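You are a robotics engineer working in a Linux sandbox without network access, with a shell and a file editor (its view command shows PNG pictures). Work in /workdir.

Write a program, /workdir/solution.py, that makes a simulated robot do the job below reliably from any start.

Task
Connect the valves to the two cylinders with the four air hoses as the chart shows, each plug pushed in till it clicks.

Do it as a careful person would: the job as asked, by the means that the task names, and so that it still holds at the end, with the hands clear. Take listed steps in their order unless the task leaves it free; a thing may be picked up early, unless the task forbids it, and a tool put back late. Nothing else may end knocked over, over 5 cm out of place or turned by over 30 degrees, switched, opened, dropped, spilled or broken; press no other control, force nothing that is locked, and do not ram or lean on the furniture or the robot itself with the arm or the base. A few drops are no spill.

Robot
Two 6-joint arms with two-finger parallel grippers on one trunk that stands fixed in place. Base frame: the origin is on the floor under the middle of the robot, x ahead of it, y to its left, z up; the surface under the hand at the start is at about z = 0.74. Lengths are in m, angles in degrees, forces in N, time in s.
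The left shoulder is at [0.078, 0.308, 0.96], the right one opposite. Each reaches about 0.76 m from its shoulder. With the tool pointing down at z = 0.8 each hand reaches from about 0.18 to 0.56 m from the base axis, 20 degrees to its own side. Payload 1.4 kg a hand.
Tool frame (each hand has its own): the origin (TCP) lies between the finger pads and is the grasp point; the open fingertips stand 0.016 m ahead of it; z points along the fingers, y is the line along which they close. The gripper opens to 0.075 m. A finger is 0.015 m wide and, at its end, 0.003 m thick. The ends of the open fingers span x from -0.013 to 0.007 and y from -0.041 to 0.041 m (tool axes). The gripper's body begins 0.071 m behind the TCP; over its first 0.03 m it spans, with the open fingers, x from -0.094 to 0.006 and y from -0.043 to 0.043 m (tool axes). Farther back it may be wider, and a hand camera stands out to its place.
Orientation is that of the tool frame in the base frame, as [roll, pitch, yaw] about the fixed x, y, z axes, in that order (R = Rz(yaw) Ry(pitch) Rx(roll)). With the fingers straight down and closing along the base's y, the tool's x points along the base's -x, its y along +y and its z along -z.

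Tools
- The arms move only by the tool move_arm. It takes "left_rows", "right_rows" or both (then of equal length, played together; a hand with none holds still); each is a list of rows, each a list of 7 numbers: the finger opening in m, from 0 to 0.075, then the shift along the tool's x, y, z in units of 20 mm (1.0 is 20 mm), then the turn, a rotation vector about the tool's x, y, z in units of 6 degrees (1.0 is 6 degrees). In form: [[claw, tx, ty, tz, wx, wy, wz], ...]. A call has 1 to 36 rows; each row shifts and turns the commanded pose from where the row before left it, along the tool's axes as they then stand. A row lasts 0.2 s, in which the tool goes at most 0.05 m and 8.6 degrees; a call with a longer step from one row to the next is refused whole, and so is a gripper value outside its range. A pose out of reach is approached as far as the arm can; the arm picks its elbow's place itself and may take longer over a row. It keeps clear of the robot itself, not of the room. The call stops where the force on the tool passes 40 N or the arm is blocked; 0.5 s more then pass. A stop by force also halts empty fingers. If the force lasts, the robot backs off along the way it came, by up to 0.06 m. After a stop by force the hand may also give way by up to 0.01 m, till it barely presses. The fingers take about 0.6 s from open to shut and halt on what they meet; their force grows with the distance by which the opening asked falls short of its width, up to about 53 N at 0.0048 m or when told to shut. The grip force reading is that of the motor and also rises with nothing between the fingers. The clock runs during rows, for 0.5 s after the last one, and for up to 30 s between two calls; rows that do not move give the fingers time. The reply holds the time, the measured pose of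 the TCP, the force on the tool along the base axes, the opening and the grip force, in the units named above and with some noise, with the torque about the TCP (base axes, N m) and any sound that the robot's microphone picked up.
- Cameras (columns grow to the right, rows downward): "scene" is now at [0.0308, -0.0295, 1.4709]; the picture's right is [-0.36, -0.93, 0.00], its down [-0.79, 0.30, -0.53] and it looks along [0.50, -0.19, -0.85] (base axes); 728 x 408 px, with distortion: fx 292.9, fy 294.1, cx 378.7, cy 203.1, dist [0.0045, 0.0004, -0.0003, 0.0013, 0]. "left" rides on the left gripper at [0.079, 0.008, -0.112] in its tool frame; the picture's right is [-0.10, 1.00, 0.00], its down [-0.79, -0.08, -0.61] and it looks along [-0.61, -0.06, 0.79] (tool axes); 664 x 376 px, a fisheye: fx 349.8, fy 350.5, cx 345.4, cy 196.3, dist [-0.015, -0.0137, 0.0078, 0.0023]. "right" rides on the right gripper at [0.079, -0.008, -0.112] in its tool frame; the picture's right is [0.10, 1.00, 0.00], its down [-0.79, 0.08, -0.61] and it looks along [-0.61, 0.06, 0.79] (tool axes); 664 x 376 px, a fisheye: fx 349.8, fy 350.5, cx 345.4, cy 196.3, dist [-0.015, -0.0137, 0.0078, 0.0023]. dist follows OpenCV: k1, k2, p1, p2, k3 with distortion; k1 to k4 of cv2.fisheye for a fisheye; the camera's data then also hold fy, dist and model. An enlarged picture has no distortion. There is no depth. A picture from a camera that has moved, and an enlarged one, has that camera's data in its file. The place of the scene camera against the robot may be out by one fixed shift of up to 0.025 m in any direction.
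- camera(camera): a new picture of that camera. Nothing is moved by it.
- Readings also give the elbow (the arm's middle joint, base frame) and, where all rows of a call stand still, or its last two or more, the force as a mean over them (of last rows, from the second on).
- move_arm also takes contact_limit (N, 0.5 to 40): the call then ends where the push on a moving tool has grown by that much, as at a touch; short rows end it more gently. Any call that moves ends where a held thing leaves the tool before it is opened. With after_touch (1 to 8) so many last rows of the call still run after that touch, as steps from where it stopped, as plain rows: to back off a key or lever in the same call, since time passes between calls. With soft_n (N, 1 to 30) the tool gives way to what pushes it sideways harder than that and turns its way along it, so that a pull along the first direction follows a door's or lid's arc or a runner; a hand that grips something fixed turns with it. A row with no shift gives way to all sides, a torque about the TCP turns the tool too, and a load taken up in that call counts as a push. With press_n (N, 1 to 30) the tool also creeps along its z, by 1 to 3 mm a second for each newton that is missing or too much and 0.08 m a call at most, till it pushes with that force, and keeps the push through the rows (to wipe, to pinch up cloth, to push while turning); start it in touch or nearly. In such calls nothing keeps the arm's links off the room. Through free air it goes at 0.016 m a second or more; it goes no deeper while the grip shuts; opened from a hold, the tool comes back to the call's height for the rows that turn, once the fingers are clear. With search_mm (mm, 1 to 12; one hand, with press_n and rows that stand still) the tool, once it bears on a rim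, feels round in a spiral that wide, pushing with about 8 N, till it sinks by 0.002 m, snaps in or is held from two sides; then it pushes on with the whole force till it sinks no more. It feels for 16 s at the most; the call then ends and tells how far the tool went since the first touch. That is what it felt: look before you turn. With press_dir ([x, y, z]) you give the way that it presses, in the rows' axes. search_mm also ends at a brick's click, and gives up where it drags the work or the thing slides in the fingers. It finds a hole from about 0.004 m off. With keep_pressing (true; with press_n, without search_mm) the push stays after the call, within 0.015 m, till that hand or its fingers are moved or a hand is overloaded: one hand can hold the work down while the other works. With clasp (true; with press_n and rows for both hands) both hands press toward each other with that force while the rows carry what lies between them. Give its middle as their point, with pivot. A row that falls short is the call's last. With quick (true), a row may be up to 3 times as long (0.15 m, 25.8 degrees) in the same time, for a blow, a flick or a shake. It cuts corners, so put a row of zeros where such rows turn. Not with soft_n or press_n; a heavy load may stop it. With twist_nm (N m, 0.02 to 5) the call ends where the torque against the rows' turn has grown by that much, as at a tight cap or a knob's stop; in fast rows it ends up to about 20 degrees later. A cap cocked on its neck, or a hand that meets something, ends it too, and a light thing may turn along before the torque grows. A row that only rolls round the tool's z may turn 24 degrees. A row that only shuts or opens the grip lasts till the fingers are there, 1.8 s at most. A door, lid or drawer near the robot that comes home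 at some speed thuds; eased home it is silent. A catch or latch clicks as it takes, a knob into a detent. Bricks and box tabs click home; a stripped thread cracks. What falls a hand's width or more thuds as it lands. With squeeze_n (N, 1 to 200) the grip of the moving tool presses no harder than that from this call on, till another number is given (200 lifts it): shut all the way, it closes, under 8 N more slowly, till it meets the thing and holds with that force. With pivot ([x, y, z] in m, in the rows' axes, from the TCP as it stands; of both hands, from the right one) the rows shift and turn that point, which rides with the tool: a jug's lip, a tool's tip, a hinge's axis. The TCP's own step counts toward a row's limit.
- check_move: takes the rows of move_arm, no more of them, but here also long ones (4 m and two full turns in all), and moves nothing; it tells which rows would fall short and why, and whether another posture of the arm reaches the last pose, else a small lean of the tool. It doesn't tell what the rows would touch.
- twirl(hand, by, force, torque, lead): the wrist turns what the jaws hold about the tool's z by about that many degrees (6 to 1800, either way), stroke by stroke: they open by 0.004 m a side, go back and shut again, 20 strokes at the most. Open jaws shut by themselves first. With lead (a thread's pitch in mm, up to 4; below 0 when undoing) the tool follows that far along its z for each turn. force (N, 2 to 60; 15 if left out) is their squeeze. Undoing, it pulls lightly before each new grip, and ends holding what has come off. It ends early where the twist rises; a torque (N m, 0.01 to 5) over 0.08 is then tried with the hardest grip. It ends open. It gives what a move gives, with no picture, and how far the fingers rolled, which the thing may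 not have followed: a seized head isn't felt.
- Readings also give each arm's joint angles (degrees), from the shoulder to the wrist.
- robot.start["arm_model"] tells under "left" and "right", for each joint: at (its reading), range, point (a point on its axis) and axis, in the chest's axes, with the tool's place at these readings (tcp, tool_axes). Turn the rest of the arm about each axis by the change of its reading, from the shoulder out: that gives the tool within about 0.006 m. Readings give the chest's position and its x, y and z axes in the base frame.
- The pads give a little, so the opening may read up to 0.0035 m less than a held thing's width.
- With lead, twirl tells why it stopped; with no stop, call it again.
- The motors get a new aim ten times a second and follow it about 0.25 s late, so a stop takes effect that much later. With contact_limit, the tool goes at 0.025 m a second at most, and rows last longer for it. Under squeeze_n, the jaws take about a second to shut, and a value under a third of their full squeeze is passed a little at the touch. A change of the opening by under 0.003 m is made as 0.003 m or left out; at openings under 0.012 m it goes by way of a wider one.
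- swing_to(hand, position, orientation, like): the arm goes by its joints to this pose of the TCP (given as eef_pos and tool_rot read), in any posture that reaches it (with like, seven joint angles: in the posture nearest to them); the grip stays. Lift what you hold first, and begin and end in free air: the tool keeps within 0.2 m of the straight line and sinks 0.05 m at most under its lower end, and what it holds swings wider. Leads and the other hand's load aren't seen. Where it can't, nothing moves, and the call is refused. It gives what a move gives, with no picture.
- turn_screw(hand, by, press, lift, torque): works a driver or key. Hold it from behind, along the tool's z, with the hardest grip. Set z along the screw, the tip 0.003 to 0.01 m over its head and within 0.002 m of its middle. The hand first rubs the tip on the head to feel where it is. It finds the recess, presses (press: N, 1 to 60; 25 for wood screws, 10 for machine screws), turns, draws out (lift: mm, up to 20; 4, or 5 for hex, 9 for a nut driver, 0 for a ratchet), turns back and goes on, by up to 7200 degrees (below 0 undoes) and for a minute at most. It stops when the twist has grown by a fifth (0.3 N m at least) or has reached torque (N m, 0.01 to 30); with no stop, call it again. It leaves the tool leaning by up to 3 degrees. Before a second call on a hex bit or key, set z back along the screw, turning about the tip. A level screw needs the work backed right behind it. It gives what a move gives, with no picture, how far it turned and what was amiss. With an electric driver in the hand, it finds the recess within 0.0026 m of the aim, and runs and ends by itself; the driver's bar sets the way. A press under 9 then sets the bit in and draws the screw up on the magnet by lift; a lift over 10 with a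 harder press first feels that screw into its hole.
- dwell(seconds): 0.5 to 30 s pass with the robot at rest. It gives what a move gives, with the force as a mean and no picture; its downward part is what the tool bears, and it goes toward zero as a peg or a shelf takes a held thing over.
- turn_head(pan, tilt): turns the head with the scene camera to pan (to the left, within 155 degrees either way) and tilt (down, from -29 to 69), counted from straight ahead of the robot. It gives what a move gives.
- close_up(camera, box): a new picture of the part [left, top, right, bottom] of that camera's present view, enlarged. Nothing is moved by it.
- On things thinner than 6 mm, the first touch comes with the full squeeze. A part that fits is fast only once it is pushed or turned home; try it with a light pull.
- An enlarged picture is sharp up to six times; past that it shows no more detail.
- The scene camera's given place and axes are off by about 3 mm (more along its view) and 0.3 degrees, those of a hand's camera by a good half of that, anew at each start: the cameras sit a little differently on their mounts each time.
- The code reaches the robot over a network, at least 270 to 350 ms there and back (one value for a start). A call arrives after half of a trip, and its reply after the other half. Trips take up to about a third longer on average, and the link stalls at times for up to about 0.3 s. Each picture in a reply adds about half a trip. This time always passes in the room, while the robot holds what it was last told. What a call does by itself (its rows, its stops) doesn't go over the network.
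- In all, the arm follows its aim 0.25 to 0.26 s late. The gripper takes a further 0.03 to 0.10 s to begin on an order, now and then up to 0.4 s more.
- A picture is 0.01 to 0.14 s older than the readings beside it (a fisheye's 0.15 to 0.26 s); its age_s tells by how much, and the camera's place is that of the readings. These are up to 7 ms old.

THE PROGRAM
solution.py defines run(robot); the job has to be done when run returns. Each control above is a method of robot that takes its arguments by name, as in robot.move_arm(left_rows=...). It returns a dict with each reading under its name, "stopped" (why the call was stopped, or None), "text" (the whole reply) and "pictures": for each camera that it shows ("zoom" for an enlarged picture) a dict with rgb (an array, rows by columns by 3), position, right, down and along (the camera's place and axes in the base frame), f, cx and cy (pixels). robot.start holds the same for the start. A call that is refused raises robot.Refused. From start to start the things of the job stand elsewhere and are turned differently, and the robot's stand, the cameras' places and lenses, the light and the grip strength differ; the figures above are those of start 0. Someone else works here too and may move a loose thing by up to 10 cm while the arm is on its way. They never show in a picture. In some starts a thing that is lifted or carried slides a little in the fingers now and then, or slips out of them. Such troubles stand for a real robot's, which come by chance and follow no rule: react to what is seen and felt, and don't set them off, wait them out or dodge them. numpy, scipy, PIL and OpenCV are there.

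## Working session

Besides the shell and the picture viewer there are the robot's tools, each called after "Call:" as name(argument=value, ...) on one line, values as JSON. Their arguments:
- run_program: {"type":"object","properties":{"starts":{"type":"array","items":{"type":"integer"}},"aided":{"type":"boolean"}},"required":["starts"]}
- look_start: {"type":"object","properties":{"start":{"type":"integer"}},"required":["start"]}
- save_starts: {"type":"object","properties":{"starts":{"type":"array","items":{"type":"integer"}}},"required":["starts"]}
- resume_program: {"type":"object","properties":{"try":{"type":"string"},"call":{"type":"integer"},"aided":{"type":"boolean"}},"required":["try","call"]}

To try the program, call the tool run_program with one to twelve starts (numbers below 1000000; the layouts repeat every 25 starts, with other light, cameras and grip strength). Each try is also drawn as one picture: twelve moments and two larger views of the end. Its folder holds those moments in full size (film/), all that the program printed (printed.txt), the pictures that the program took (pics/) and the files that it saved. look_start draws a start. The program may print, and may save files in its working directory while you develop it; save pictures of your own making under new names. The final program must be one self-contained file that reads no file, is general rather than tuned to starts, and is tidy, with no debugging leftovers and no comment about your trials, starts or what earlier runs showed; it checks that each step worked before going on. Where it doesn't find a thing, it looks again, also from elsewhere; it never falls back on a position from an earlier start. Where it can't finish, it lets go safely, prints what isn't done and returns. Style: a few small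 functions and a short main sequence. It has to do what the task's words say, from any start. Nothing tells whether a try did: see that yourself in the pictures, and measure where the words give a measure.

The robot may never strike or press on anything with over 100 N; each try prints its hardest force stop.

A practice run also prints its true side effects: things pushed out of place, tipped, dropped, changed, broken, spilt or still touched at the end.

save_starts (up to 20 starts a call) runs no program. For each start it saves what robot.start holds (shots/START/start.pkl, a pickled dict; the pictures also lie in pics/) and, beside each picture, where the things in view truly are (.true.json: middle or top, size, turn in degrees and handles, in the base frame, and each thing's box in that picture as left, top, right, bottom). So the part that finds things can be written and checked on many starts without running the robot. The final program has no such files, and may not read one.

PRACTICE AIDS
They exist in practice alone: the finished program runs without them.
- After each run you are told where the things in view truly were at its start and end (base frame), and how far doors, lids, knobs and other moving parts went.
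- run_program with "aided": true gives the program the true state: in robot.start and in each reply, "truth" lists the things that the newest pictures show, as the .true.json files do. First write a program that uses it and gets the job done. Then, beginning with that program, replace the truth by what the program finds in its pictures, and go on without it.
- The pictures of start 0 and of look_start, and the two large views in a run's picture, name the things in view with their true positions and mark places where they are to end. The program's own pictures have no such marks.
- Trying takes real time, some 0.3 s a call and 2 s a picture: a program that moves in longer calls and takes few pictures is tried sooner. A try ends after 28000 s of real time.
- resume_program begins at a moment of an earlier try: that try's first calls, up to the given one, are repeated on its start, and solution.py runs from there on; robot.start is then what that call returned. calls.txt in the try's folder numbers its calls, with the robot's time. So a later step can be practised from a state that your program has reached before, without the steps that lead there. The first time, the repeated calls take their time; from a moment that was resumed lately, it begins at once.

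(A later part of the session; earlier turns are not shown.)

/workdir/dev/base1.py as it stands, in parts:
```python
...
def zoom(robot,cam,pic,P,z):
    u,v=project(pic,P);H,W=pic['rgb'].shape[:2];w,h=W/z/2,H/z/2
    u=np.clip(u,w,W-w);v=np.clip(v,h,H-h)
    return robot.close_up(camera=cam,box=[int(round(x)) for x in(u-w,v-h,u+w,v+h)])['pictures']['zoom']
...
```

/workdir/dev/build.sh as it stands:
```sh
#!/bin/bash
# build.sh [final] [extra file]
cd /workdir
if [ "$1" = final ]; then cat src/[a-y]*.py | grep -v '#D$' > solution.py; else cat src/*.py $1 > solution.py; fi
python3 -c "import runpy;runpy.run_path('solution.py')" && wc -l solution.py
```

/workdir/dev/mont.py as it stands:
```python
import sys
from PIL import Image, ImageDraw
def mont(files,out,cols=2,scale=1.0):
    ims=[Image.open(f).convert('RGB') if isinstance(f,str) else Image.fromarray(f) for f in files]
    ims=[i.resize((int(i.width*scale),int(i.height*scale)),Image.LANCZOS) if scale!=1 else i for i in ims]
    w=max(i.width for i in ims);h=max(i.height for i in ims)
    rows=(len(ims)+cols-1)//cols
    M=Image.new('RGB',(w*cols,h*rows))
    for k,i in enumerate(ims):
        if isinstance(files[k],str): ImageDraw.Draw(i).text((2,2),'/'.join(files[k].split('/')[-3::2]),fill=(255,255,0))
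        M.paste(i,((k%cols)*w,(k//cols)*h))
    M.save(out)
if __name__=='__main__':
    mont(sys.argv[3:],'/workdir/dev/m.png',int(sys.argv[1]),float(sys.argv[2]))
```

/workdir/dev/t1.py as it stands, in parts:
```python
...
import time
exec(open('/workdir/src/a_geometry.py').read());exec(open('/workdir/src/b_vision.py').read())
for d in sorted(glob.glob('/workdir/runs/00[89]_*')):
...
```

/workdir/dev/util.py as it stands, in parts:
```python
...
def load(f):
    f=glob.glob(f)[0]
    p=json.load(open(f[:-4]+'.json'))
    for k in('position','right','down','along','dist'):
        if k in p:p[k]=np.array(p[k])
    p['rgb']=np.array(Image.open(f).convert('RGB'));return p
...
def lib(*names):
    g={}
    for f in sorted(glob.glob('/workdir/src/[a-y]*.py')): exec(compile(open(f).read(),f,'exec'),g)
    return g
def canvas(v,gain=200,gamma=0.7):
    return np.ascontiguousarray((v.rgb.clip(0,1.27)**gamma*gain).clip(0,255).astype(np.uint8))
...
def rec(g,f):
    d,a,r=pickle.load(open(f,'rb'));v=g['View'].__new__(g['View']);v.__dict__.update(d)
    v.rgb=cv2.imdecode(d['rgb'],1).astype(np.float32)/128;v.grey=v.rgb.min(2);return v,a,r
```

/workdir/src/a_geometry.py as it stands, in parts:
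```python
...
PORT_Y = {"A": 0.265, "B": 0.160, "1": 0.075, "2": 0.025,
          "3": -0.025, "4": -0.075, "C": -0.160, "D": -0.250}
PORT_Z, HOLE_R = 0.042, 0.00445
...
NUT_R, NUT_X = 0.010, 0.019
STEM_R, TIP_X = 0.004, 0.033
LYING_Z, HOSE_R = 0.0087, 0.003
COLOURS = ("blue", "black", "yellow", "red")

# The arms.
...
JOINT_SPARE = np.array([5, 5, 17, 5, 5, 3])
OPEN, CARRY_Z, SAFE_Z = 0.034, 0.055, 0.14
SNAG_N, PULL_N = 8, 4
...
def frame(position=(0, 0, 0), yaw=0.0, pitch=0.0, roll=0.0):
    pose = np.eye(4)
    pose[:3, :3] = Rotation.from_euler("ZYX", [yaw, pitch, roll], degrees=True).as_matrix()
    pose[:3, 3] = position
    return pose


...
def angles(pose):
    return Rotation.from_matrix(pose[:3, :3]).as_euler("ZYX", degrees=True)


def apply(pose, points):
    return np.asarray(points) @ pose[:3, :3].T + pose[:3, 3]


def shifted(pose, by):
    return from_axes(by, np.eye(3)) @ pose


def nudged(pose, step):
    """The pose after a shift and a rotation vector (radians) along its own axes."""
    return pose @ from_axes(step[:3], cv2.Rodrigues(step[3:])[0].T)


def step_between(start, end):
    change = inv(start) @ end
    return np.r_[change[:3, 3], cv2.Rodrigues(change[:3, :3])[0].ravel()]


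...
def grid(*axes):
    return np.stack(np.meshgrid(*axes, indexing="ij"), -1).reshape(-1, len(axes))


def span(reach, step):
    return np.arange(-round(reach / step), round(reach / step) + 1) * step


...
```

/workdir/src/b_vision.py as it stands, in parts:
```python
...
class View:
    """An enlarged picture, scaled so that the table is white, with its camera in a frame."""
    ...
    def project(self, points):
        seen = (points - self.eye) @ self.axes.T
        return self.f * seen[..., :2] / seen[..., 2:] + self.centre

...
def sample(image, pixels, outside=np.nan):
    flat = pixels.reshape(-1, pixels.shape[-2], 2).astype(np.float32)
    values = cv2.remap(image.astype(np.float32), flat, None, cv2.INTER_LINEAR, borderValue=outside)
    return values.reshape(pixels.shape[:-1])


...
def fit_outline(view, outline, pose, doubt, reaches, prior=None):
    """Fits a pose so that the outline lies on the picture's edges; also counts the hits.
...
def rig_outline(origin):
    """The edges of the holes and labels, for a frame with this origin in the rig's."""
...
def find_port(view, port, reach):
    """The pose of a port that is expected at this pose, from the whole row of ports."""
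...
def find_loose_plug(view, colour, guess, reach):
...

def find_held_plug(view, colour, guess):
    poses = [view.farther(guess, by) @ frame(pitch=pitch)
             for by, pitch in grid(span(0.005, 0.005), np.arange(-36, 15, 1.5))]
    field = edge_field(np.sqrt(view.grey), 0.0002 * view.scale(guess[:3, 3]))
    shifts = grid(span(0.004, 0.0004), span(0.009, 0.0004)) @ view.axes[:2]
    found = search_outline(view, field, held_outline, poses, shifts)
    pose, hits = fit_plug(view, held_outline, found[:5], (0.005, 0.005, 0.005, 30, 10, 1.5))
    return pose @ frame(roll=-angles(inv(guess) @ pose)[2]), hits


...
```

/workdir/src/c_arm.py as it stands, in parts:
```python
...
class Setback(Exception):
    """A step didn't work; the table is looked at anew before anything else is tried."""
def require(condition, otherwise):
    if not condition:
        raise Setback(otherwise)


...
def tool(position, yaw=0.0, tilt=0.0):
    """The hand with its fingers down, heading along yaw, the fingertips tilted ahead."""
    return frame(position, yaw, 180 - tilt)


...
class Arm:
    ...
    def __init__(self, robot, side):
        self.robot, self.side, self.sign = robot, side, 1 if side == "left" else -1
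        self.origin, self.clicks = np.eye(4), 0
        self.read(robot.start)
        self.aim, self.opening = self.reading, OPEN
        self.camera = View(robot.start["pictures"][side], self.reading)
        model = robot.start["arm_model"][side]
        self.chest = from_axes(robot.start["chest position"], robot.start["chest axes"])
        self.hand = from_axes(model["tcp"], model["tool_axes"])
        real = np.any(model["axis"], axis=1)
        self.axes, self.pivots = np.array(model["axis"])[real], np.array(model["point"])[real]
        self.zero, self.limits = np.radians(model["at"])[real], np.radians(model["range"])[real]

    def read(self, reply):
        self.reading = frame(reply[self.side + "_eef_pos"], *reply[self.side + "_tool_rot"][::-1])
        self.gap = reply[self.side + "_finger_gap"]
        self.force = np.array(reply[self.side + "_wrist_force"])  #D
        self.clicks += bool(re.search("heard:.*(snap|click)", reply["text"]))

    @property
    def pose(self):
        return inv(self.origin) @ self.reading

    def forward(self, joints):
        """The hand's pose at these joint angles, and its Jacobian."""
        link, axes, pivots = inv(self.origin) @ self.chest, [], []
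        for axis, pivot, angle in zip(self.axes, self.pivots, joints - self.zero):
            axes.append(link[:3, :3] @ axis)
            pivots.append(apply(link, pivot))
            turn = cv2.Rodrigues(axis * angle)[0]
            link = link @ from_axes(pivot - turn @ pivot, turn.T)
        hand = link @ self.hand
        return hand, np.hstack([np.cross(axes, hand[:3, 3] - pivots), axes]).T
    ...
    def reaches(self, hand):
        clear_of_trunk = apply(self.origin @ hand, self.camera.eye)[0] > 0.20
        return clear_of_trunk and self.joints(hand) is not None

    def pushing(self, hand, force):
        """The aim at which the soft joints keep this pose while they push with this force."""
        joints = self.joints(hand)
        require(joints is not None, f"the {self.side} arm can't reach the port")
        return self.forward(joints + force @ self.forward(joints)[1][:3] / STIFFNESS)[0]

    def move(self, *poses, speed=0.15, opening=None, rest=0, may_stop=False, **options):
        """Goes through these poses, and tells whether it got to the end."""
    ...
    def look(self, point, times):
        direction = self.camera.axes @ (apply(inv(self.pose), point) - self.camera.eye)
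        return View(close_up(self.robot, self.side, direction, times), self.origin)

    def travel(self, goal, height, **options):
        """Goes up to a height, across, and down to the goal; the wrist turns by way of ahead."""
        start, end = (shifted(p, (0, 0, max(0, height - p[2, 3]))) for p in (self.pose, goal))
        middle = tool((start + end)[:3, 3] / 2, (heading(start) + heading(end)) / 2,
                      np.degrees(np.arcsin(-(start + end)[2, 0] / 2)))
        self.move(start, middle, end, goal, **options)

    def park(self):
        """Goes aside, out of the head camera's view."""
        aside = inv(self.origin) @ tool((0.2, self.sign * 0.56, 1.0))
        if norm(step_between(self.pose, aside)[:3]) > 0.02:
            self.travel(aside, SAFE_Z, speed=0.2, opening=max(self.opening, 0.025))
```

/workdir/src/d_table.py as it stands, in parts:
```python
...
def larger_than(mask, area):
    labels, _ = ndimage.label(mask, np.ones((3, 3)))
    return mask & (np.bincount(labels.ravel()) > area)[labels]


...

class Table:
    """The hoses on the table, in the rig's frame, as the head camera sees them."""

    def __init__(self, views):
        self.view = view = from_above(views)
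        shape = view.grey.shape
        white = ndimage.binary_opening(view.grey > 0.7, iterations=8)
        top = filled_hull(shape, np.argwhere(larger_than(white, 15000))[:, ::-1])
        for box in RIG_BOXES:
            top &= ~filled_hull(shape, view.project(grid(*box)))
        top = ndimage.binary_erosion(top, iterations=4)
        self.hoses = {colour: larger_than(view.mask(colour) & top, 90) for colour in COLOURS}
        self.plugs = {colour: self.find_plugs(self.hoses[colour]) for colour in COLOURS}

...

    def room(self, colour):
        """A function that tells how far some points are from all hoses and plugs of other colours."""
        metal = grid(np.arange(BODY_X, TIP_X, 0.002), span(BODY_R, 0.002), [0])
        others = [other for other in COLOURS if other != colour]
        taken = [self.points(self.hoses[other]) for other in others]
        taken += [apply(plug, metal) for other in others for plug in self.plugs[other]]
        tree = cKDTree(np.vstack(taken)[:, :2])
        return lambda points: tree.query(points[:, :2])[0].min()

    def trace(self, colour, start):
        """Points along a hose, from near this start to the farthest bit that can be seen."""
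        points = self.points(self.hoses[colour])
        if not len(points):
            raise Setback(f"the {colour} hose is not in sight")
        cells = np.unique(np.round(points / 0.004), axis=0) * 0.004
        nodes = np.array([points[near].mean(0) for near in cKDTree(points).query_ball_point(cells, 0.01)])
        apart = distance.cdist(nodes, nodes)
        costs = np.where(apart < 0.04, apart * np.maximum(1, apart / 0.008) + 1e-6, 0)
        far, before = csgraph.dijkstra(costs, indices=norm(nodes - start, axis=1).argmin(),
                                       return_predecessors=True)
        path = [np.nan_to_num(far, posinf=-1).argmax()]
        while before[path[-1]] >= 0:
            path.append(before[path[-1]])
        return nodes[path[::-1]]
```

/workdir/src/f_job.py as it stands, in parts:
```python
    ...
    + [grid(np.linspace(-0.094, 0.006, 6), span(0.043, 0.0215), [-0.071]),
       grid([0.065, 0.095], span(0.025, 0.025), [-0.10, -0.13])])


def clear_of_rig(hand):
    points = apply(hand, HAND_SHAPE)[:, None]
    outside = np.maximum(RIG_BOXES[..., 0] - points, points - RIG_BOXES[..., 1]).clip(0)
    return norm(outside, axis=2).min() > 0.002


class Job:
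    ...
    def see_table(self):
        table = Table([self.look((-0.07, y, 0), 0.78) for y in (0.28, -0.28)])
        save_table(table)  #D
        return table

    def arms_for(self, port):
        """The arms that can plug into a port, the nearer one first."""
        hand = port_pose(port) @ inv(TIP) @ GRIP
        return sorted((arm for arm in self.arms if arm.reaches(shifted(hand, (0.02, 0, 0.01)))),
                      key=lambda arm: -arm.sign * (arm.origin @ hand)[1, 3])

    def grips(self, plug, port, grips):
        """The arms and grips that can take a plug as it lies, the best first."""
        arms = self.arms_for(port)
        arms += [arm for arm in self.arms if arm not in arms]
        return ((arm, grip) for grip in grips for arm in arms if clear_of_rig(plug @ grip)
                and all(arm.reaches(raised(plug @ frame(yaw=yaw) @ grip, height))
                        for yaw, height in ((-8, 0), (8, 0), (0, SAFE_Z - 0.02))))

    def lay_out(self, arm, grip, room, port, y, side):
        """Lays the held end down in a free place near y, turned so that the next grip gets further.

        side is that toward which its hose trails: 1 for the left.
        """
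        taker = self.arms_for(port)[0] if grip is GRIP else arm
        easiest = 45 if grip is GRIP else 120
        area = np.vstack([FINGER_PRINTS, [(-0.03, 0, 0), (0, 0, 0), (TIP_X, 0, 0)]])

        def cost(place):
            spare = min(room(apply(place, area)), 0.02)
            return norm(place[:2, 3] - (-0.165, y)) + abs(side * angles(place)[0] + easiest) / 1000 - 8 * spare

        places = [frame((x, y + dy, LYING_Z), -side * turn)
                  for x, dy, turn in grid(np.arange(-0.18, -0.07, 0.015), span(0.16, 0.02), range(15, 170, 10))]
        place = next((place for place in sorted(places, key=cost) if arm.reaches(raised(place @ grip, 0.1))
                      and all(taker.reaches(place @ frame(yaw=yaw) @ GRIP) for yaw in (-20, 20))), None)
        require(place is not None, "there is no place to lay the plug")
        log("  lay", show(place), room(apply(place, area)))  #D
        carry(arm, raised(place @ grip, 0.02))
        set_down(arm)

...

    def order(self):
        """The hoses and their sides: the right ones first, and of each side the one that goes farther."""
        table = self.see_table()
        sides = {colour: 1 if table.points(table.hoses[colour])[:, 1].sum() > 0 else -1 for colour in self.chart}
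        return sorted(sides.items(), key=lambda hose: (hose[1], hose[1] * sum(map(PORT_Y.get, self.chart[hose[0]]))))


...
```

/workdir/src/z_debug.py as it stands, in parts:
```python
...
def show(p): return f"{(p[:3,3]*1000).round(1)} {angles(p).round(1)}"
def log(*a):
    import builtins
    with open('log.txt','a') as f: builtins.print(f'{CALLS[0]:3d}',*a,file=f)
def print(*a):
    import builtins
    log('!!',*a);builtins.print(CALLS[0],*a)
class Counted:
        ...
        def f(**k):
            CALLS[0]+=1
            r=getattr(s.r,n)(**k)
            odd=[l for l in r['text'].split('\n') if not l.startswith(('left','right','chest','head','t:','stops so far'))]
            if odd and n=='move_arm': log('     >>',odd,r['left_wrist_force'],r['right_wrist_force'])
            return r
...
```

View /workdir/dev/m2.png

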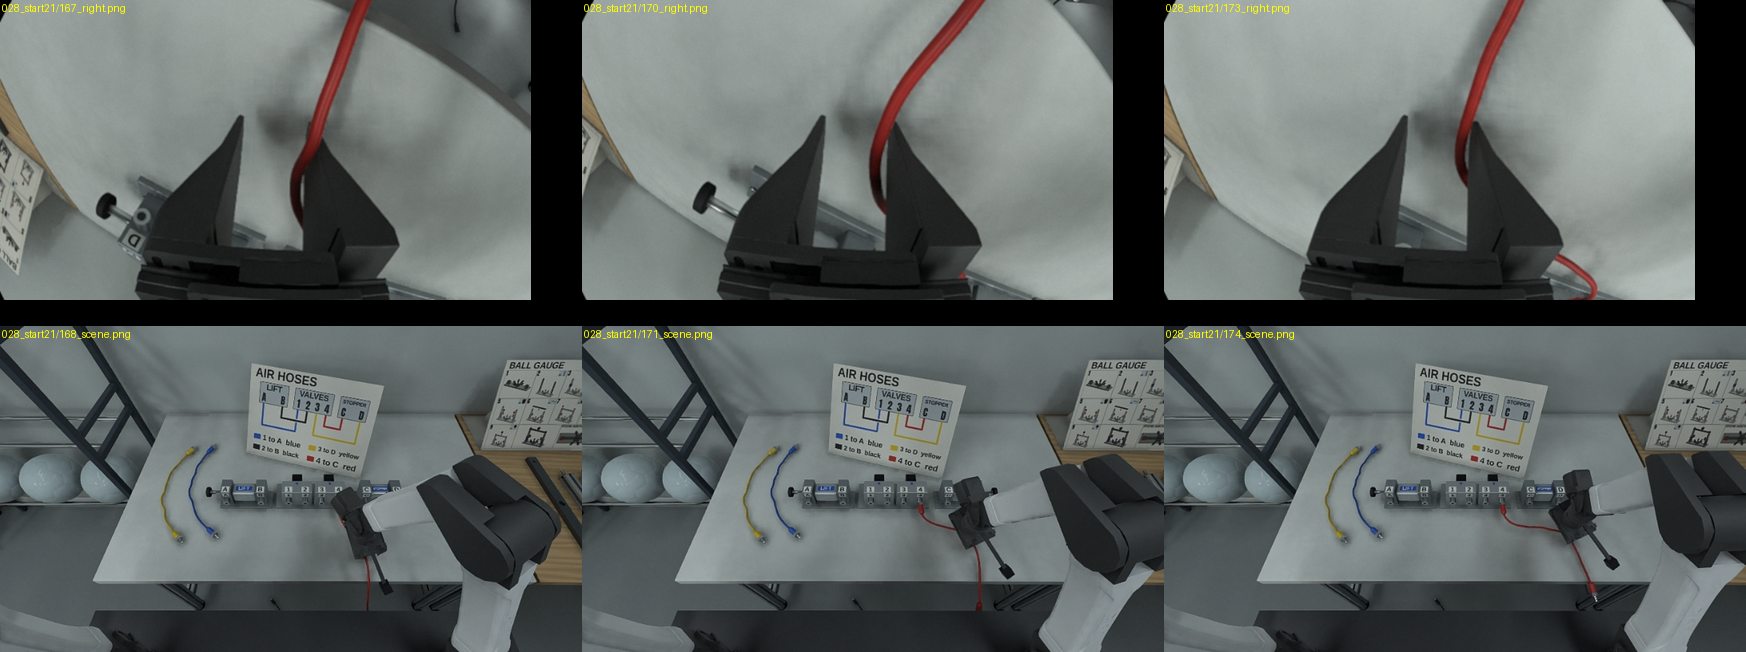

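View /workdir/dev/m.png

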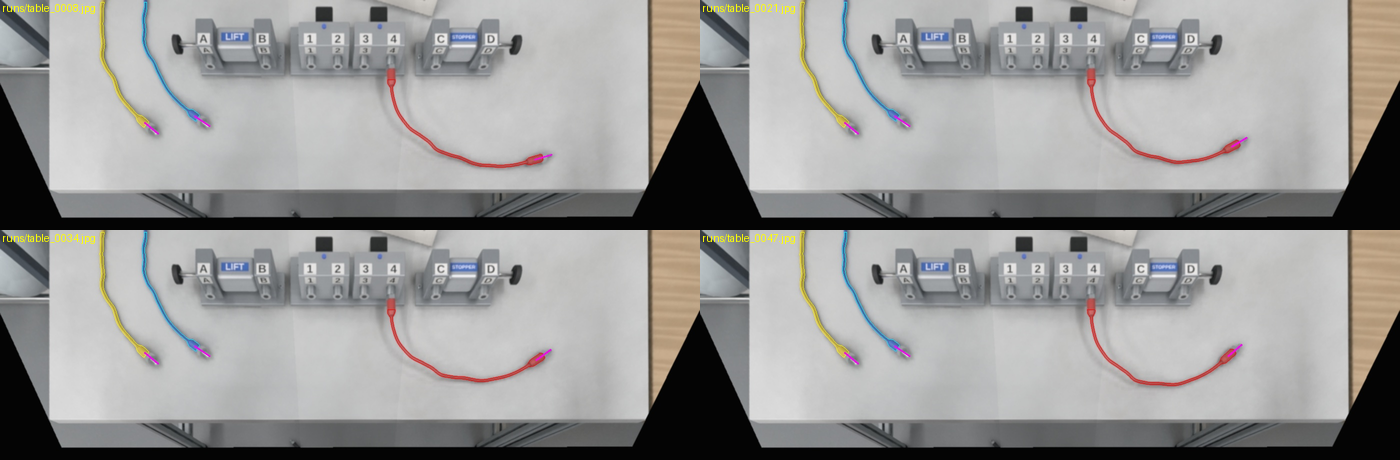

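```bash
cd /workdir && cat > src/e_handling.py <<'E'
# ---------------------------------------------------------------- handling a plug

# Grips: the hand's pose in the plug's frame. Only the first one can push a plug in.
GRIP = tool((-0.011, 0, 0.012), 0, 25)
OTHER_GRIPS = [tool((0.001, 0, 0.012), 180, 15), tool((0.001, 0, 0.012), 180, 27),
               tool((0.000, 0, 0.012), 180, 0), tool((-0.010, 0, 0.012), 0, 10)]
TIP = frame((TIP_X, 0, 0))
FINGER_PRINTS = grid(span(0.009, 0.003), [-0.020, -0.015, -0.010, 0.010, 0.015, 0.020], [0])


def raised(pose, height):
    return shifted(pose, (0, 0, height))


def port_pose(name):
    return frame((0, PORT_Y[name], PORT_Z))


def grasp(arm, hand, leeway):
    """Lowers the hand to this pose, eases off if the fingers stand on the table, and shuts them."""
    above = raised(hand, 0.004 + leeway)
    arm.move(above, speed=0.06)
    aim = shifted(hand, above[:3, 3] - arm.pose[:3, 3])
    arm.move(aim, speed=0.04)
    short = max(0, arm.pose[2, 3] - hand[2, 3])
    log("  down", show(inv(hand) @ arm.pose), round(short * 1000, 1), arm.force)  #D
    require(short < 0.006 + leeway, "the fingers stand on something")
    arm.move(raised(aim, short), opening=0, rest=4)
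    log("  gap", arm.gap, arm.force)  #D


def pick_plug(arm, colour, plug, grip, opening):
    hand = plug @ grip
    arm.travel(raised(hand, 0.04), SAFE_Z, opening=OPEN)
    for times, reach in ((3, 0.03), (4, 0.008)):
        plug, hits = find_loose_plug(arm.look(plug[:3, 3], times), colour, plug, reach)
        log("  loose", show(plug), round(hits))  #D
        require(hits > 65, f"the {colour} plug is not where it was")
        yaw, pitch, _ = angles(plug)
        hand = frame(plug[:3, 3], yaw, np.clip(pitch, -5, 12)) @ grip
        arm.move(raised(hand, 0.015), speed=0.06, opening=opening)
    grasp(arm, hand, 0)
    if arm.gap > 0.016 and grip is GRIP:        # on the nut
        arm.move(opening=opening, rest=1)
        grasp(arm, shifted(hand, -0.004 * plug[:3, 0]), 0)
    require(0.013 < arm.gap < 0.016, f"the fingers didn't close on the {colour} plug's body")


def pick_hose(arm, hand):
    arm.travel(raised(hand, 0.03), SAFE_Z, opening=OPEN)
    grasp(arm, hand, 0.012)
    require(0.002 < arm.gap < 0.008, "the fingers didn't close on the hose")


def carry(arm, hand):
    """Draws the hose along, low over the table; stops if it catches."""
    arm.travel(hand, CARRY_Z, contact_limit=SNAG_N)


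def touch_down(arm):
    arm.move(raised(arm.pose, LYING_Z + 0.011 - arm.pose[2, 3]), contact_limit=5, may_stop=True)


def set_down(arm):
    touch_down(arm)
    log("  set down", arm.force)  #D
    arm.move(opening=OPEN, rest=1)


def see_tip(arm, tip):
    """Where the held plug's tip is in the hand's frame, and the view that showed it."""
    plug = arm.pose @ tip @ inv(TIP)
    view = arm.look(apply(plug, (0.03, 0, 0.005)), 3.6)
    plug, hits = find_held_plug(view, plug)
    log("  held", show(GRIP @ inv(arm.pose) @ plug), round(hits), arm.gap)  #D
    require(hits > 60, "the plug can't be seen in the fingers")
    return inv(arm.pose) @ plug @ TIP, view


def creep(arm, port, tip, depths, lead):
    """Advances the tip along the port's axis. lead, which offsets the joints' friction, is learnt."""
    for depth in depths:
        goal = port @ frame((depth, 0, 0)) @ inv(tip)
        arm.move(nudged(goal, lead), speed=0.04)
        log("    creep", depth, show(inv(port) @ arm.pose @ tip), (lead[:3] * 1000).round(1))  #D
        lead = lead + 0.5 * step_between(arm.pose, goal)
    return lead


def push(arm, aim, force):
    """Builds up a push along the ports and eases it off again."""
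    shares = (0.25, 0.5, 0.75, 1, 1, 1, 1, 0.5, 0)
    if not arm.move(*[arm.pushing(aim, np.array([force * share, 0, 0])) for share in shares],
                    speed=0.12, soft_n=30, may_stop=True):
        arm.move(aim)
    require(arm.gap > 0.01, "the plug left the fingers")


def plug_in(arm, name):
    """Lines the held plug up with a port, pushes it till it clicks and tries it with a light pull."""
    expected, tip = port_pose(name), inv(GRIP) @ TIP
    outline = rig_outline(expected[:3, 3])
    carry(arm, expected @ frame((-0.03, 0, 0.022)) @ inv(tip))
    port, hits = find_port(arm.look(expected[:3, 3], 1.3), expected, 0.022)
    log("  port", name, show(inv(expected) @ port), round(hits))  #D
    require(hits > 120, f"port {name} can't be seen")
    tip, _ = see_tip(arm, tip)
    for force, up in ((24, 0), (27, 0.001), (30, -0.001)):
        lead = creep(arm, port, tip, (-0.021, -0.017, -0.014, -0.011), np.zeros(6))
        port, hits = fit_outline(arm.look(port[:3, 3], 1.3), outline, port, (0.003,) * 3 + (0.5,) * 3,
                                 (0.005, 0.004, 0.003, 0.002, 0.001))
        log("  port", name, show(inv(expected) @ port), round(hits))  #D
        tip, view = see_tip(arm, tip)
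        port, hits = fit_outline(view, outline, port, (0.0005,) * 3 + (0.1,) * 3, (0.002, 0.001, 0.0005))
        log("  port", name, show(inv(expected) @ port), round(hits))  #D
        lead = creep(arm, raised(port, up), tip, (-0.008, -0.005, -0.002), lead)

        def aim(depth):
            return nudged(port @ frame((depth, 0, up)) @ inv(tip), lead)

        def depth():
            return (inv(port) @ arm.pose @ tip)[0, 3]

        arm.clicked = False
        arm.move(aim(0.010), speed=0.015)
        log("  touch", show(inv(port) @ arm.pose @ tip), arm.force)  #D
        push(arm, aim(0.018), 13)
        log("  13 N", show(inv(port) @ arm.pose @ tip), arm.force, arm.clicked)  #D
        if not arm.clicked and depth() > 0.007:
            push(arm, aim(0.018), force)
            log("  push", force, show(inv(port) @ arm.pose @ tip), arm.force, arm.clicked)  #D
        if arm.clicked:
            home = depth()
            arm.move(arm.pushing(aim(home), np.array([-PULL_N, 0, 0])), speed=0.04)
            log("  pull", show(inv(port) @ arm.pose @ tip), arm.force)  #D
            if depth() > home - 0.011:
                arm.move(aim(home - 0.002), speed=0.04)
                arm.move(opening=0.028, rest=1)
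                arm.move(shifted(arm.pose, (-0.01, 0, 0.04)), speed=0.06)
                return
        arm.look(apply(arm.pose @ tip, (0, 0, 0.005)), 3.6)  #D
        draw_out(arm)
    raise Setback(f"the plug didn't click into port {name}")


def draw_out(arm):
    """Takes a plug that hasn't clicked straight out of its port."""
    start = arm.pose
    arm.move(arm.pushing(shifted(start, (-0.02, 0, 0)), np.array([-PULL_N, 0, 0])), speed=0.04)
    log("  draw out", show(inv(start) @ arm.pose), arm.force)  #D
    if arm.pose[0, 3] > start[0, 3] - 0.016:
        arm.move(start, speed=0.04)
        arm.move(opening=0.028, rest=1)
        raise Setback("the plug sticks in its port")


E
python3 - <<'E'
s=open('src/c_arm.py').read()
s=s.replace('self.origin, self.clicks = np.eye(4), 0','self.origin, self.clicked = np.eye(4), False').replace('self.clicks += bool(','self.clicked |= bool(')
s=s.replace('''    @property
    def pose(self):''','''    @property
    def holding(self):
        return self.opening == 0 and self.gap > 0.002

    @property
    def pose(self):''')
open('src/c_arm.py','w').write(s)
s=open('src/b_vision.py').read()
s=s.replace('def find_held_plug(view, colour, guess)','def find_held_plug(view, guess)')
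open('src/b_vision.py','w').write(s)
s=open('src/a_geometry.py').read()
s=s.replace('0.034, 0.055, 0.14','0.034, 0.07, 0.14').replace('''LYING_Z, HOSE_R = 0.0087, 0.003
''','''LYING_Z, HOSE_R = 0.0087, 0.003
HOSE_SPAN = 0.29        # from plug to plug, when the hose lies in its own curve
''')
open('src/a_geometry.py','w').write(s)

s=open('src/f_job.py').read()
a=s.index('    def lay_out(');b=s.index('    def order(')
s=s[:a]+'''    def lay_out(self, end, arm, grip, behind=0.0):
        """Lays the held end down in a free place, turned so that the next grip gets further.

        behind is how far behind the plug the hose is held.
        """
        taker = self.arms_for(end.port)[0] if grip is GRIP else arm
        x, turn = (-0.12, 45) if end.anchor else (-0.11, 10) if grip is GRIP else (-0.165, 120)
        y = PORT_Y[end.anchor] - end.side * 0.27 if end.anchor else 0
        area = np.vstack([FINGER_PRINTS, grid(np.linspace(-0.03, behind + TIP_X, 6), [0], [0])])

        def cost(place):
            return (norm(place[:2, 3] - (x, y + end.side * behind))
                    + abs(end.side * angles(place)[0] + turn) / 1000
                    - 5 * min(end.room(apply(place, area)), 0.02))

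        def possible(place):
            apart = norm(place[:2, 3] - (-NUT_X, PORT_Y[end.anchor])) if end.anchor else None
            return ((not apart or abs(apart + 0.8 * behind - HOSE_SPAN) < 0.02)
                    and all(arm.reaches(raised(place @ grip, height)) for height in (0, 0.1))
                    and taker.reaches(place @ GRIP))

        places = [frame((x, y + dy, LYING_Z), -end.side * turn) for x, dy, turn
                  in grid(np.arange(-0.18, -0.07, 0.015), span(0.16, 0.01), range(10, 170, 10))]
        place = next(filter(possible, sorted(places, key=cost)), None)
        require(place is not None, "there is no place to lay the plug")
        log("  lay", show(place), round(end.room(apply(place, area)), 3))  #D
        carry(arm, raised(place @ grip, 0.02))
        set_down(arm)

    def fetch(self, end, path):
        """Draws a plug that can't be gripped into the open by its hose."""
        along = np.r_[0, norm(np.diff(path[::-1], axis=0), axis=1).cumsum()]
        holds = []
        for behind in np.arange(0.04, min(along[-1] - 0.01, 0.16), 0.01):
            front, here, back = interp1d(along, path[::-1], axis=0)(behind + span(0.01, 0.01))
            hold = frame((*here[:2], LYING_Z), np.degrees(np.arctan2(*(front - back)[1::-1])))
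            holds.append((behind - 10 * min(end.room(apply(hold, FINGER_PRINTS)), 0.012), behind, hold))
        for _, behind, hold in sorted(holds, key=lambda each: each[0]):
            for arm, grip in self.grips(hold, end.port, HOSE_GRIPS):
                log("fetch", end.colour, arm.side, show(hold), behind)  #D
                pick_hose(arm, raised(hold @ grip, -0.006))
                return self.lay_out(end, arm, grip, behind)
        raise Setback("it can't be gripped")

    def rake(self, end, path):
        """Brings a plug that hangs over the table's edge back up: its hose slides round a finger."""
        y, way = PORT_Y[end.anchor], -end.side
        start = path[np.abs(path[:, 0] + 0.15).argmin()]
        leaning = frame(roll=way * 25) @ tool((0, 0, 0), 0, 10)
        hands = [frame(position, -way * yaw) @ leaning for position, yaw in (
            ((*start[:2], 0.03), 0), ((-0.165, start[1] + way * 0.05, 0.035), 10),
            ((-0.16, y + way * 0.2, 0.045), 25), ((-0.11, y + way * 0.28, 0.045), 25),
            ((-0.11, y + way * 0.3, SAFE_Z), 25))]
        arm = next((arm for arm in self.arms if all(map(arm.reaches, hands))), None)
        require(arm, "its plug hangs out of reach")
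        log("rake", end.colour, arm.side, start)  #D
        arm.travel(hands[0], SAFE_Z, opening=0.04)
        arm.move(*hands[1:], contact_limit=SNAG_N + 4)

    def bring_to_port(self, end, arm):
        """The first plug goes a little past its port, which draws the second one into the open."""
        try:
            if not end.anchor:
                y = end.side * min(end.side * PORT_Y[end.port], 0)
                ways = (frame((x, y - end.side * past, CARRY_Z - 0.012), -end.side * 35) @ GRIP
                        for past in (0.04, 0, -0.04) for x in (-0.1, -0.14))
                carry(arm, next(filter(arm.reaches, ways), arm.pose))
            plug_in(arm, end.port)
            self.plugged.add(end.port)
        finally:
            if arm.holding:
                self.lay_out(end, arm, GRIP)

    def advance(self, table, end, by_hose):
        """One step with this end of a hose: lays it where it is easier to take, or plugs it in."""
        if end.port in table.ports(end.colour):
            arm = self.arms_for(end.port)[0]
            pick_plug(arm, end.colour, port_pose(end.port) @ frame((-0.025, 0, 0)), GRIP, OPEN)
            draw_out(arm)
            return self.bring_to_port(end, arm)
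        plug, path = table.loose_end(end.colour, end.side, end.anchor)
        ways = [] if by_hose or plug is None else self.grips(plug, end.port, [GRIP, *OTHER_GRIPS])
        for arm, grip in ways:
            log("pick", end.colour, arm.side, show(plug), "fwd" if grip is GRIP else show(grip), "for", end.port)  #D
            cramped = end.room(apply(plug, FINGER_PRINTS)) < 0.003
            pick_plug(arm, end.colour, plug, grip, 0.025 if cramped else OPEN)
            if grip is GRIP and arm in self.arms_for(end.port):
                return self.bring_to_port(end, arm)
            return self.lay_out(end, arm, grip)
        hangs = end.anchor and plug is None and path[-1, 0] < table.edge + 0.015
        return self.rake(end, path) if hangs else self.fetch(end, path)

    def clear_hands(self):
        for arm in self.arms:
            for _ in range(3):
                try:
                    if arm.holding:
                        set_down(arm)
                    arm.park()
                    break
                except Setback as setback:
                    print(setback)
                    arm.move(opening=OPEN, rest=1, may_stop=True)

    def connect(self, colour, side):
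        """Plugs in a hose that lies on this side, at the port that is farther from there first."""
        setbacks = 0
        for _ in range(16):
            table = self.see_table()
            ports = sorted(self.chart[colour], key=lambda name: side * PORT_Y[name])
            self.plugged -= set(ports) - table.ports(colour)
            port, other = sorted(ports, key=lambda name: name in self.plugged)
            if port in self.plugged or setbacks > 4:
                return
            end = End(colour, port, other if other in self.plugged else None,
                      np.sign(PORT_Y[other] - PORT_Y[port]), table.room(colour))
            try:
                self.advance(table, end, by_hose=setbacks in (2, 4))
                setbacks = 0
            except Setback as setback:
                print(f"The {colour} hose: {setback}.")
                setbacks += 1
            self.clear_hands()

'''+s[b:]
s=s.replace('''def clear_of_rig''','''HOSE_GRIPS = [tool((0, 0, 0.008), yaw, 10) for yaw in (180, 0)]

# The end of a hose that is to go into a port. anchor is the port that holds its other end, if any;
# side is 1 if the hose trails to its left, else -1; room tells the distance from the other hoses.
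End = collections.namedtuple("End", "colour port anchor side room")


def clear_of_rig''').replace('''[-0.10, -0.13])])


HOSE_GRIPS''','''[-0.10, -0.13])])
HOSE_GRIPS''')
open('src/f_job.py','w').write(s)

s=open('src/d_table.py').read()
s=s.replace('''        top = ndimage.binary_erosion(top, iterations=4)
''','''        top = ndimage.binary_erosion(top, iterations=4)
        self.edge = self.points(top)[:, 0].min()
''')
s=s.replace('''    def room(self''','''    def ports(self, colour):
        """The ports that have a plug of this colour in them."""
        mask = self.view.mask(colour)
        body = grid(np.arange(-0.029, -0.018, 0.002), span(0.004, 0.002), [PORT_Z])
        return {name for name, y in PORT_Y.items()
                if sample(mask, self.view.project(body + (0, y, 0))).mean() > 0.6}

    def loose_end(self, colour, side, anchor):
        """A hose's leading plug (None if it isn't seen), and points along the hose up to there."""
        points, plugs = self.points(self.hoses[colour]), self.plugs[colour]
        require(len(points), "it is not in sight")
        trailing = np.array([1, 0.7 * side, 0])
        path = trace(points, (-0.04, PORT_Y[anchor], 0) if anchor else points[(points @ trailing).argmax()])
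        if not anchor:
            plugs = [plug for plug in plugs if plug[:3, 3] @ trailing < (points @ trailing).min() + 0.1]
        return min(plugs, key=lambda plug: plug[:3, 3] @ trailing, default=None), path

    def room(self''')
a=s.index('    def trace(');t=s[a:];s=s[:a].rstrip()+'\n\n\n'
t='''def trace(points, start):
    """A line through the points of a hose, from near this start to the farthest bit that is seen."""
'''+'\n'.join(l[4:] for l in t[t.index('        cells ='):].split('\n'))
s=s.replace('class Table:',t+'class Table:')
open('src/d_table.py','w').write(s)
E
dev/build.sh
cat > dev/t12.py <<'E'
from util import *
import re
g=lib();globals().update(g)
def tables(run):
    L=open(run+'/log.txt').read();m=[l for l in L.split('\n') if ' rig ' in l][-1]
    n=[float(x) for x in re.findall(r'-?\d+\.\d*',m)];rig=frame(np.array(n[:3])/1000,n[3])
    fs=[f for f in sorted(glob.glob(run+'/pics/*zoom.png'),key=lambda f:int(os.path.basename(f).split('_')[0])) if json.load(open(f[:-4]+'.json'))['position'][2]>1.3]
    names=sorted(glob.glob(run+'/table_*'));fs=fs[-2*len(names):]
    for k,nm in enumerate(names): yield nm,(lambda k=k:Table([View(load(f),rig) for f in fs[2*k:2*k+2]]))
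if __name__=='__main__':
    so=g['search_outline']
    def spy(*a):
        r=so(*a);S.append(round(float(r[0][1]),2));return r
    g['search_outline']=spy
    for run in sys.argv[1:]:
        for k,(nm,T) in enumerate(tables(run)):
            if k not in (1,2,3,10,14,20,26): continue
            S=[];t=T();print(nm[5:],round(t.edge,3),{c[:3]:(len(t.plugs[c]),''.join(t.ports(c))) for c in COLOURS},S)
E
python3 dev/t12.py runs/024_start{1,5,16,21}
```

```text
1036 solution.py
024_start1/table_0016.jpg -0.218 {'blu': (1, ''), 'bla': (1, ''), 'yel': (1, ''), 'red': (1, '')} [0.69, 0.6, 0.69, 0.23, 0.61]
024_start1/table_0029.jpg -0.218 {'blu': (1, ''), 'bla': (0, ''), 'yel': (1, ''), 'red': (1, '')} [0.69, 0.69, 0.23, 0.61]
024_start1/table_0038.jpg -0.218 {'blu': (1, ''), 'bla': (2, ''), 'yel': (1, ''), 'red': (1, '')} [0.69, 0.73, 0.75, 0.69, 0.23, 0.61]
024_start1/table_0114.jpg -0.218 {'blu': (1, ''), 'bla': (0, ''), 'yel': (1, ''), 'red': (1, '4')} [0.69, 0.69, 0.35, 0.7]
024_start1/table_0151.jpg -0.218 {'blu': (1, ''), 'bla': (0, ''), 'yel': (1, 'A'), 'red': (1, '4')} [0.69, 0.72, 0.36, 0.7]
024_start1/table_0232.jpg -0.218 {'blu': (1, ''), 'bla': (0, ''), 'yel': (0, 'D'), 'red': (1, '4')} [0.72, 0.37, 0.36, 0.69]
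024_start1/table_0337.jpg -0.218 {'blu': (0, '1A'), 'bla': (0, ''), 'yel': (0, 'D'), 'red': (1, '4')} [0.38, 0.36, 0.36, 0.36, 0.69]
024_start5/table_0016.jpg -0.222 {'blu': (1, ''), 'bla': (1, ''), 'yel': (1, ''), 'red': (1, '')} [0.7, 0.65, 0.7, 0.64]
024_start5/table_0029.jpg -0.222 {'blu': (1, ''), 'bla': (1, ''), 'yel': (1, ''), 'red': (1, '')} [0.71, 0.68, 0.7, 0.65]
024_start5/table_0042.jpg -0.222 {'blu': (1, ''), 'bla': (2, ''), 'yel': (1, ''), 'red': (1, '')} [0.71, 0.72, 0.75, 0.7, 0.64]
024_start5/table_0123.jpg -0.222 {'blu': (1, ''), 'bla': (0, ''), 'yel': (1, ''), 'red': (0, '4')} [0.71, 0.7, 0.35]
024_start5/table_0159.jpg -0.222 {'blu': (1, ''), 'bla': (0, ''), 'yel': (1, ''), 'red': (0, '4')} [0.7, 0.7, 0.35]
024_start5/table_0237.jpg -0.222 {'blu': (1, ''), 'bla': (0, ''), 'yel': (2, ''), 'red': (0, '4')} [0.67, 0.68, 0.74, 0.35]
024_start5/table_0317.jpg -0.222 {'blu': (1, ''), 'bla': (0, ''), 'yel': (0, 'D'), 'red': (0, '4')} [0.73, 0.38, 0.36]
024_start16/table_0016.jpg -0.224 {'blu': (1, ''), 'bla': (1, ''), 'yel': (1, ''), 'red': (1, '')} [0.63, 0.56, 0.66, 0.63]
024_start16/table_0029.jpg -0.224 {'blu': (1, ''), 'bla': (1, ''), 'yel': (1, ''), 'red': (1, '')} [0.62, 0.65, 0.66, 0.63]
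024_start16/table_0042.jpg -0.224 {'blu': (1, ''), 'bla': (2, ''), 'yel': (1, ''), 'red': (1, '')} [0.63, 0.72, 0.74, 0.66, 0.63]
024_start16/table_0135.jpg -0.224 {'blu': (1, ''), 'bla': (0, ''), 'yel': (1, ''), 'red': (0, 'C4')} [0.63, 0.66, 0.32, 0.36]
024_start16/table_0172.jpg -0.224 {'blu': (1, ''), 'bla': (0, ''), 'yel': (1, ''), 'red': (0, 'C4')} [0.68, 0.35, 0.72, 0.32, 0.36]
024_start16/table_0249.jpg -0.224 {'blu': (1, ''), 'bla': (0, ''), 'yel': (2, ''), 'red': (0, 'C4')} [0.66, 0.72, 0.75, 0.32, 0.35]
024_start16/table_0325.jpg -0.224 {'blu': (1, ''), 'bla': (0, ''), 'yel': (1, ''), 'red': (0, 'C4')} [0.73, 0.41, 0.75, 0.32, 0.35]
024_start21/table_0016.jpg -0.223 {'blu': (1, ''), 'bla': (1, ''), 'yel': (1, ''), 'red': (1, '')} [0.7, 0.67, 0.68, 0.66]
024_start21/table_0029.jpg -0.223 {'blu': (1, ''), 'bla': (1, ''), 'yel': (1, ''), 'red': (1, '')} [0.7, 0.73, 0.68, 0.66]
024_start21/table_0042.jpg -0.223 {'blu': (1, ''), 'bla': (2, ''), 'yel': (1, ''), 'red': (1, '')} [0.7, 0.74, 0.74, 0.68, 0.66]
024_start21/table_0120.jpg -0.223 {'blu': (1, ''), 'bla': (0, ''), 'yel': (1, ''), 'red': (1, '4')} [0.7, 0.68, 0.35, 0.7]
024_start21/table_0160.jpg -0.223 {'blu': (1, ''), 'bla': (0, ''), 'yel': (1, ''), 'red': (0, '4')} [0.7, 0.68, 0.36]
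024_start21/table_0241.jpg -0.223 {'blu': (1, ''), 'bla': (0, ''), 'yel': (0, 'D'), 'red': (1, '4')} [0.71, 0.38, 0.38, 0.71]
024_start21/table_0332.jpg -0.223 {'blu': (0, '1A'), 'bla': (0, ''), 'yel': (0, 'D'), 'red': (1, '4')} [0.42, 0.35, 0.38, 0.37, 0.7]
```

```bash
cd /workdir && cat > dev/t13.py <<'E'
from t12 import *
ims=[]
for run,k,P in (('runs/024_start1',2,(-0.162,0.0)),('runs/024_start1',1,(-0.055,-0.381)),('runs/024_start16',1,(-0.037,-0.332))):
    t=list(tables(run))[k][1]();v=t.view;c=v.project(np.array([*P,0.009])).astype(int);sl=np.s_[c[1]-40:c[1]+40,c[0]-50:c[0]+50]
    top=v.rgb.max(2)
    for im in (canvas(v)[sl],)+tuple(np.dstack([np.uint8(m[sl])*255]*3) for m in (v.mask('black'),top<0.42,top<0.5)):
        ims.append(cv2.resize(im,None,fx=3,fy=3,interpolation=0))
    print(ndimage.distance_transform_edt(v.mask('black'))[sl].max(),v.rgb[c[1],c[0]])
mont(ims,'dev/m.png',4)
E
python3 dev/t13.py
```

```text
4.47213595499958 [0.4083 0.4132 0.4251]
7.810249675906654 [0.2299 0.2377 0.242 ]
7.615773105863909 [0.2367 0.2403 0.2556]
```

View /workdir/dev/m.png

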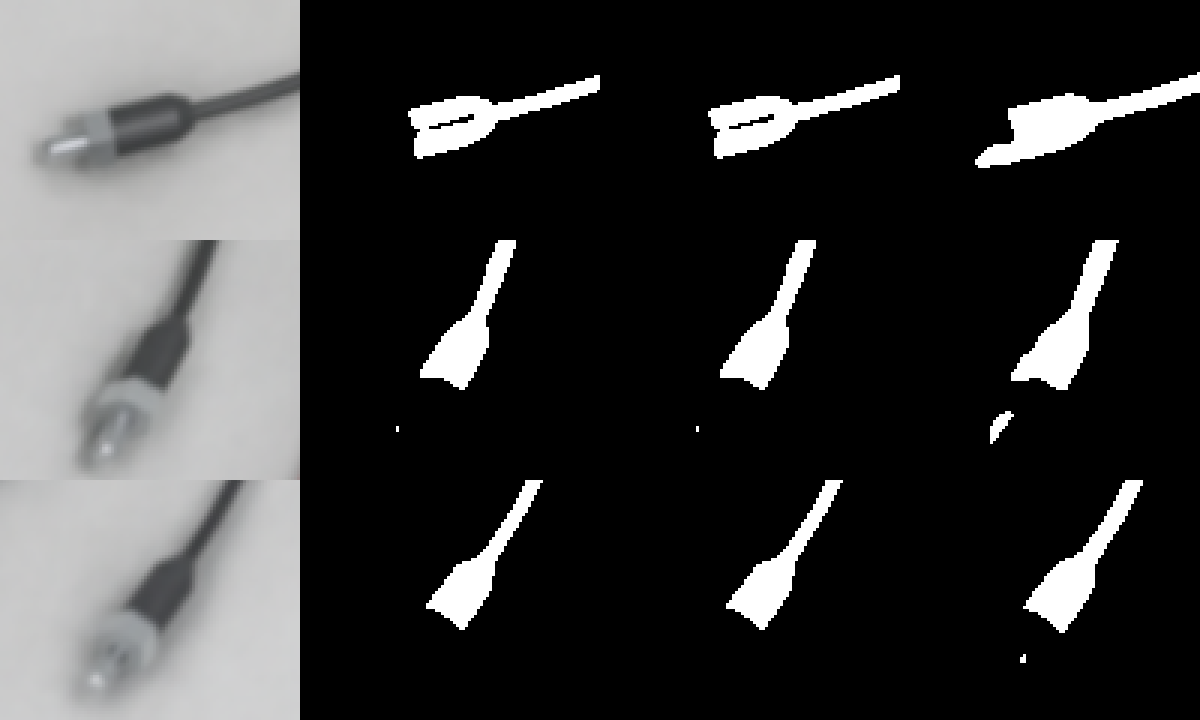

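```bash
cd /workdir && python3 - <<'E'
s=open('src/d_table.py').read()
s=s.replace('''        self.hoses = {colour: larger_than(view.mask(colour) & top, 90) for colour in COLOURS}
''','''        self.masks = {colour: ndimage.binary_closing(view.mask(colour), iterations=3) for colour in COLOURS}
        self.hoses = {colour: larger_than(self.masks[colour] & top, 90) for colour in COLOURS}
''').replace('''        mask = self.view.mask(colour)
''','').replace('sample(mask, self.view','sample(self.masks[colour], self.view')
open('src/d_table.py','w').write(s)
s=open('src/f_job.py').read()
s=s.replace('if end.port in table.ports(end.colour):','if end.port in table.ports(end.colour) and not by_hose:')
open('src/f_job.py','w').write(s)
E
cat > dev/t14.py <<'E'
from util import *
g=lib();globals().update(g)
for nm,st in (('find_loose_plug',4),('find_port',3)):
    out=[]
    for f in sorted(glob.glob(f'runs/024*/rec*{nm}.pkl'))[::st]:
        v,a,r0=rec(g,f);r=g[nm](v,*a);d=step_between(r0[0],r[0])
        out.append(f'{norm(d[:3])*1000:.1f}/{np.degrees(norm(d[3:])):.1f}/{r[1]-r0[1]:.0f}')
    print(nm,' '.join(out))
E
python3 dev/t14.py; dev/build.sh
```

```text
find_loose_plug 0.0/0.0/2 0.1/0.1/-1 0.0/0.0/3 0.3/0.2/3 0.0/0.0/1 0.2/0.3/2 0.0/0.0/-2 0.1/0.1/2 0.1/0.0/-2 0.1/0.2/2 0.0/0.1/1 0.0/0.1/2 0.5/0.1/-0 0.1/0.1/1 0.1/0.1/2 0.0/0.1/-1 0.0/0.0/1 0.0/0.0/1 0.0/0.0/0 0.1/0.0/0 0.0/0.0/-1 0.1/0.0/-1 0.0/0.0/0 0.1/1.0/2 0.0/0.0/-0 0.0/0.0/-0 0.1/0.1/4 0.1/0.1/3 0.0/0.1/0 0.3/0.1/2 0.1/0.1/3 0.0/0.1/2 0.0/0.0/3 0.1/0.1/2
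find_port 1.3/0.3/-27 0.0/0.0/-1 0.0/0.1/-0 0.0/0.0/-0 0.0/0.0/0 0.0/0.0/0 0.0/0.0/0 0.0/0.0/-0 0.0/0.0/-1 0.0/0.0/0
1036 solution.py
```

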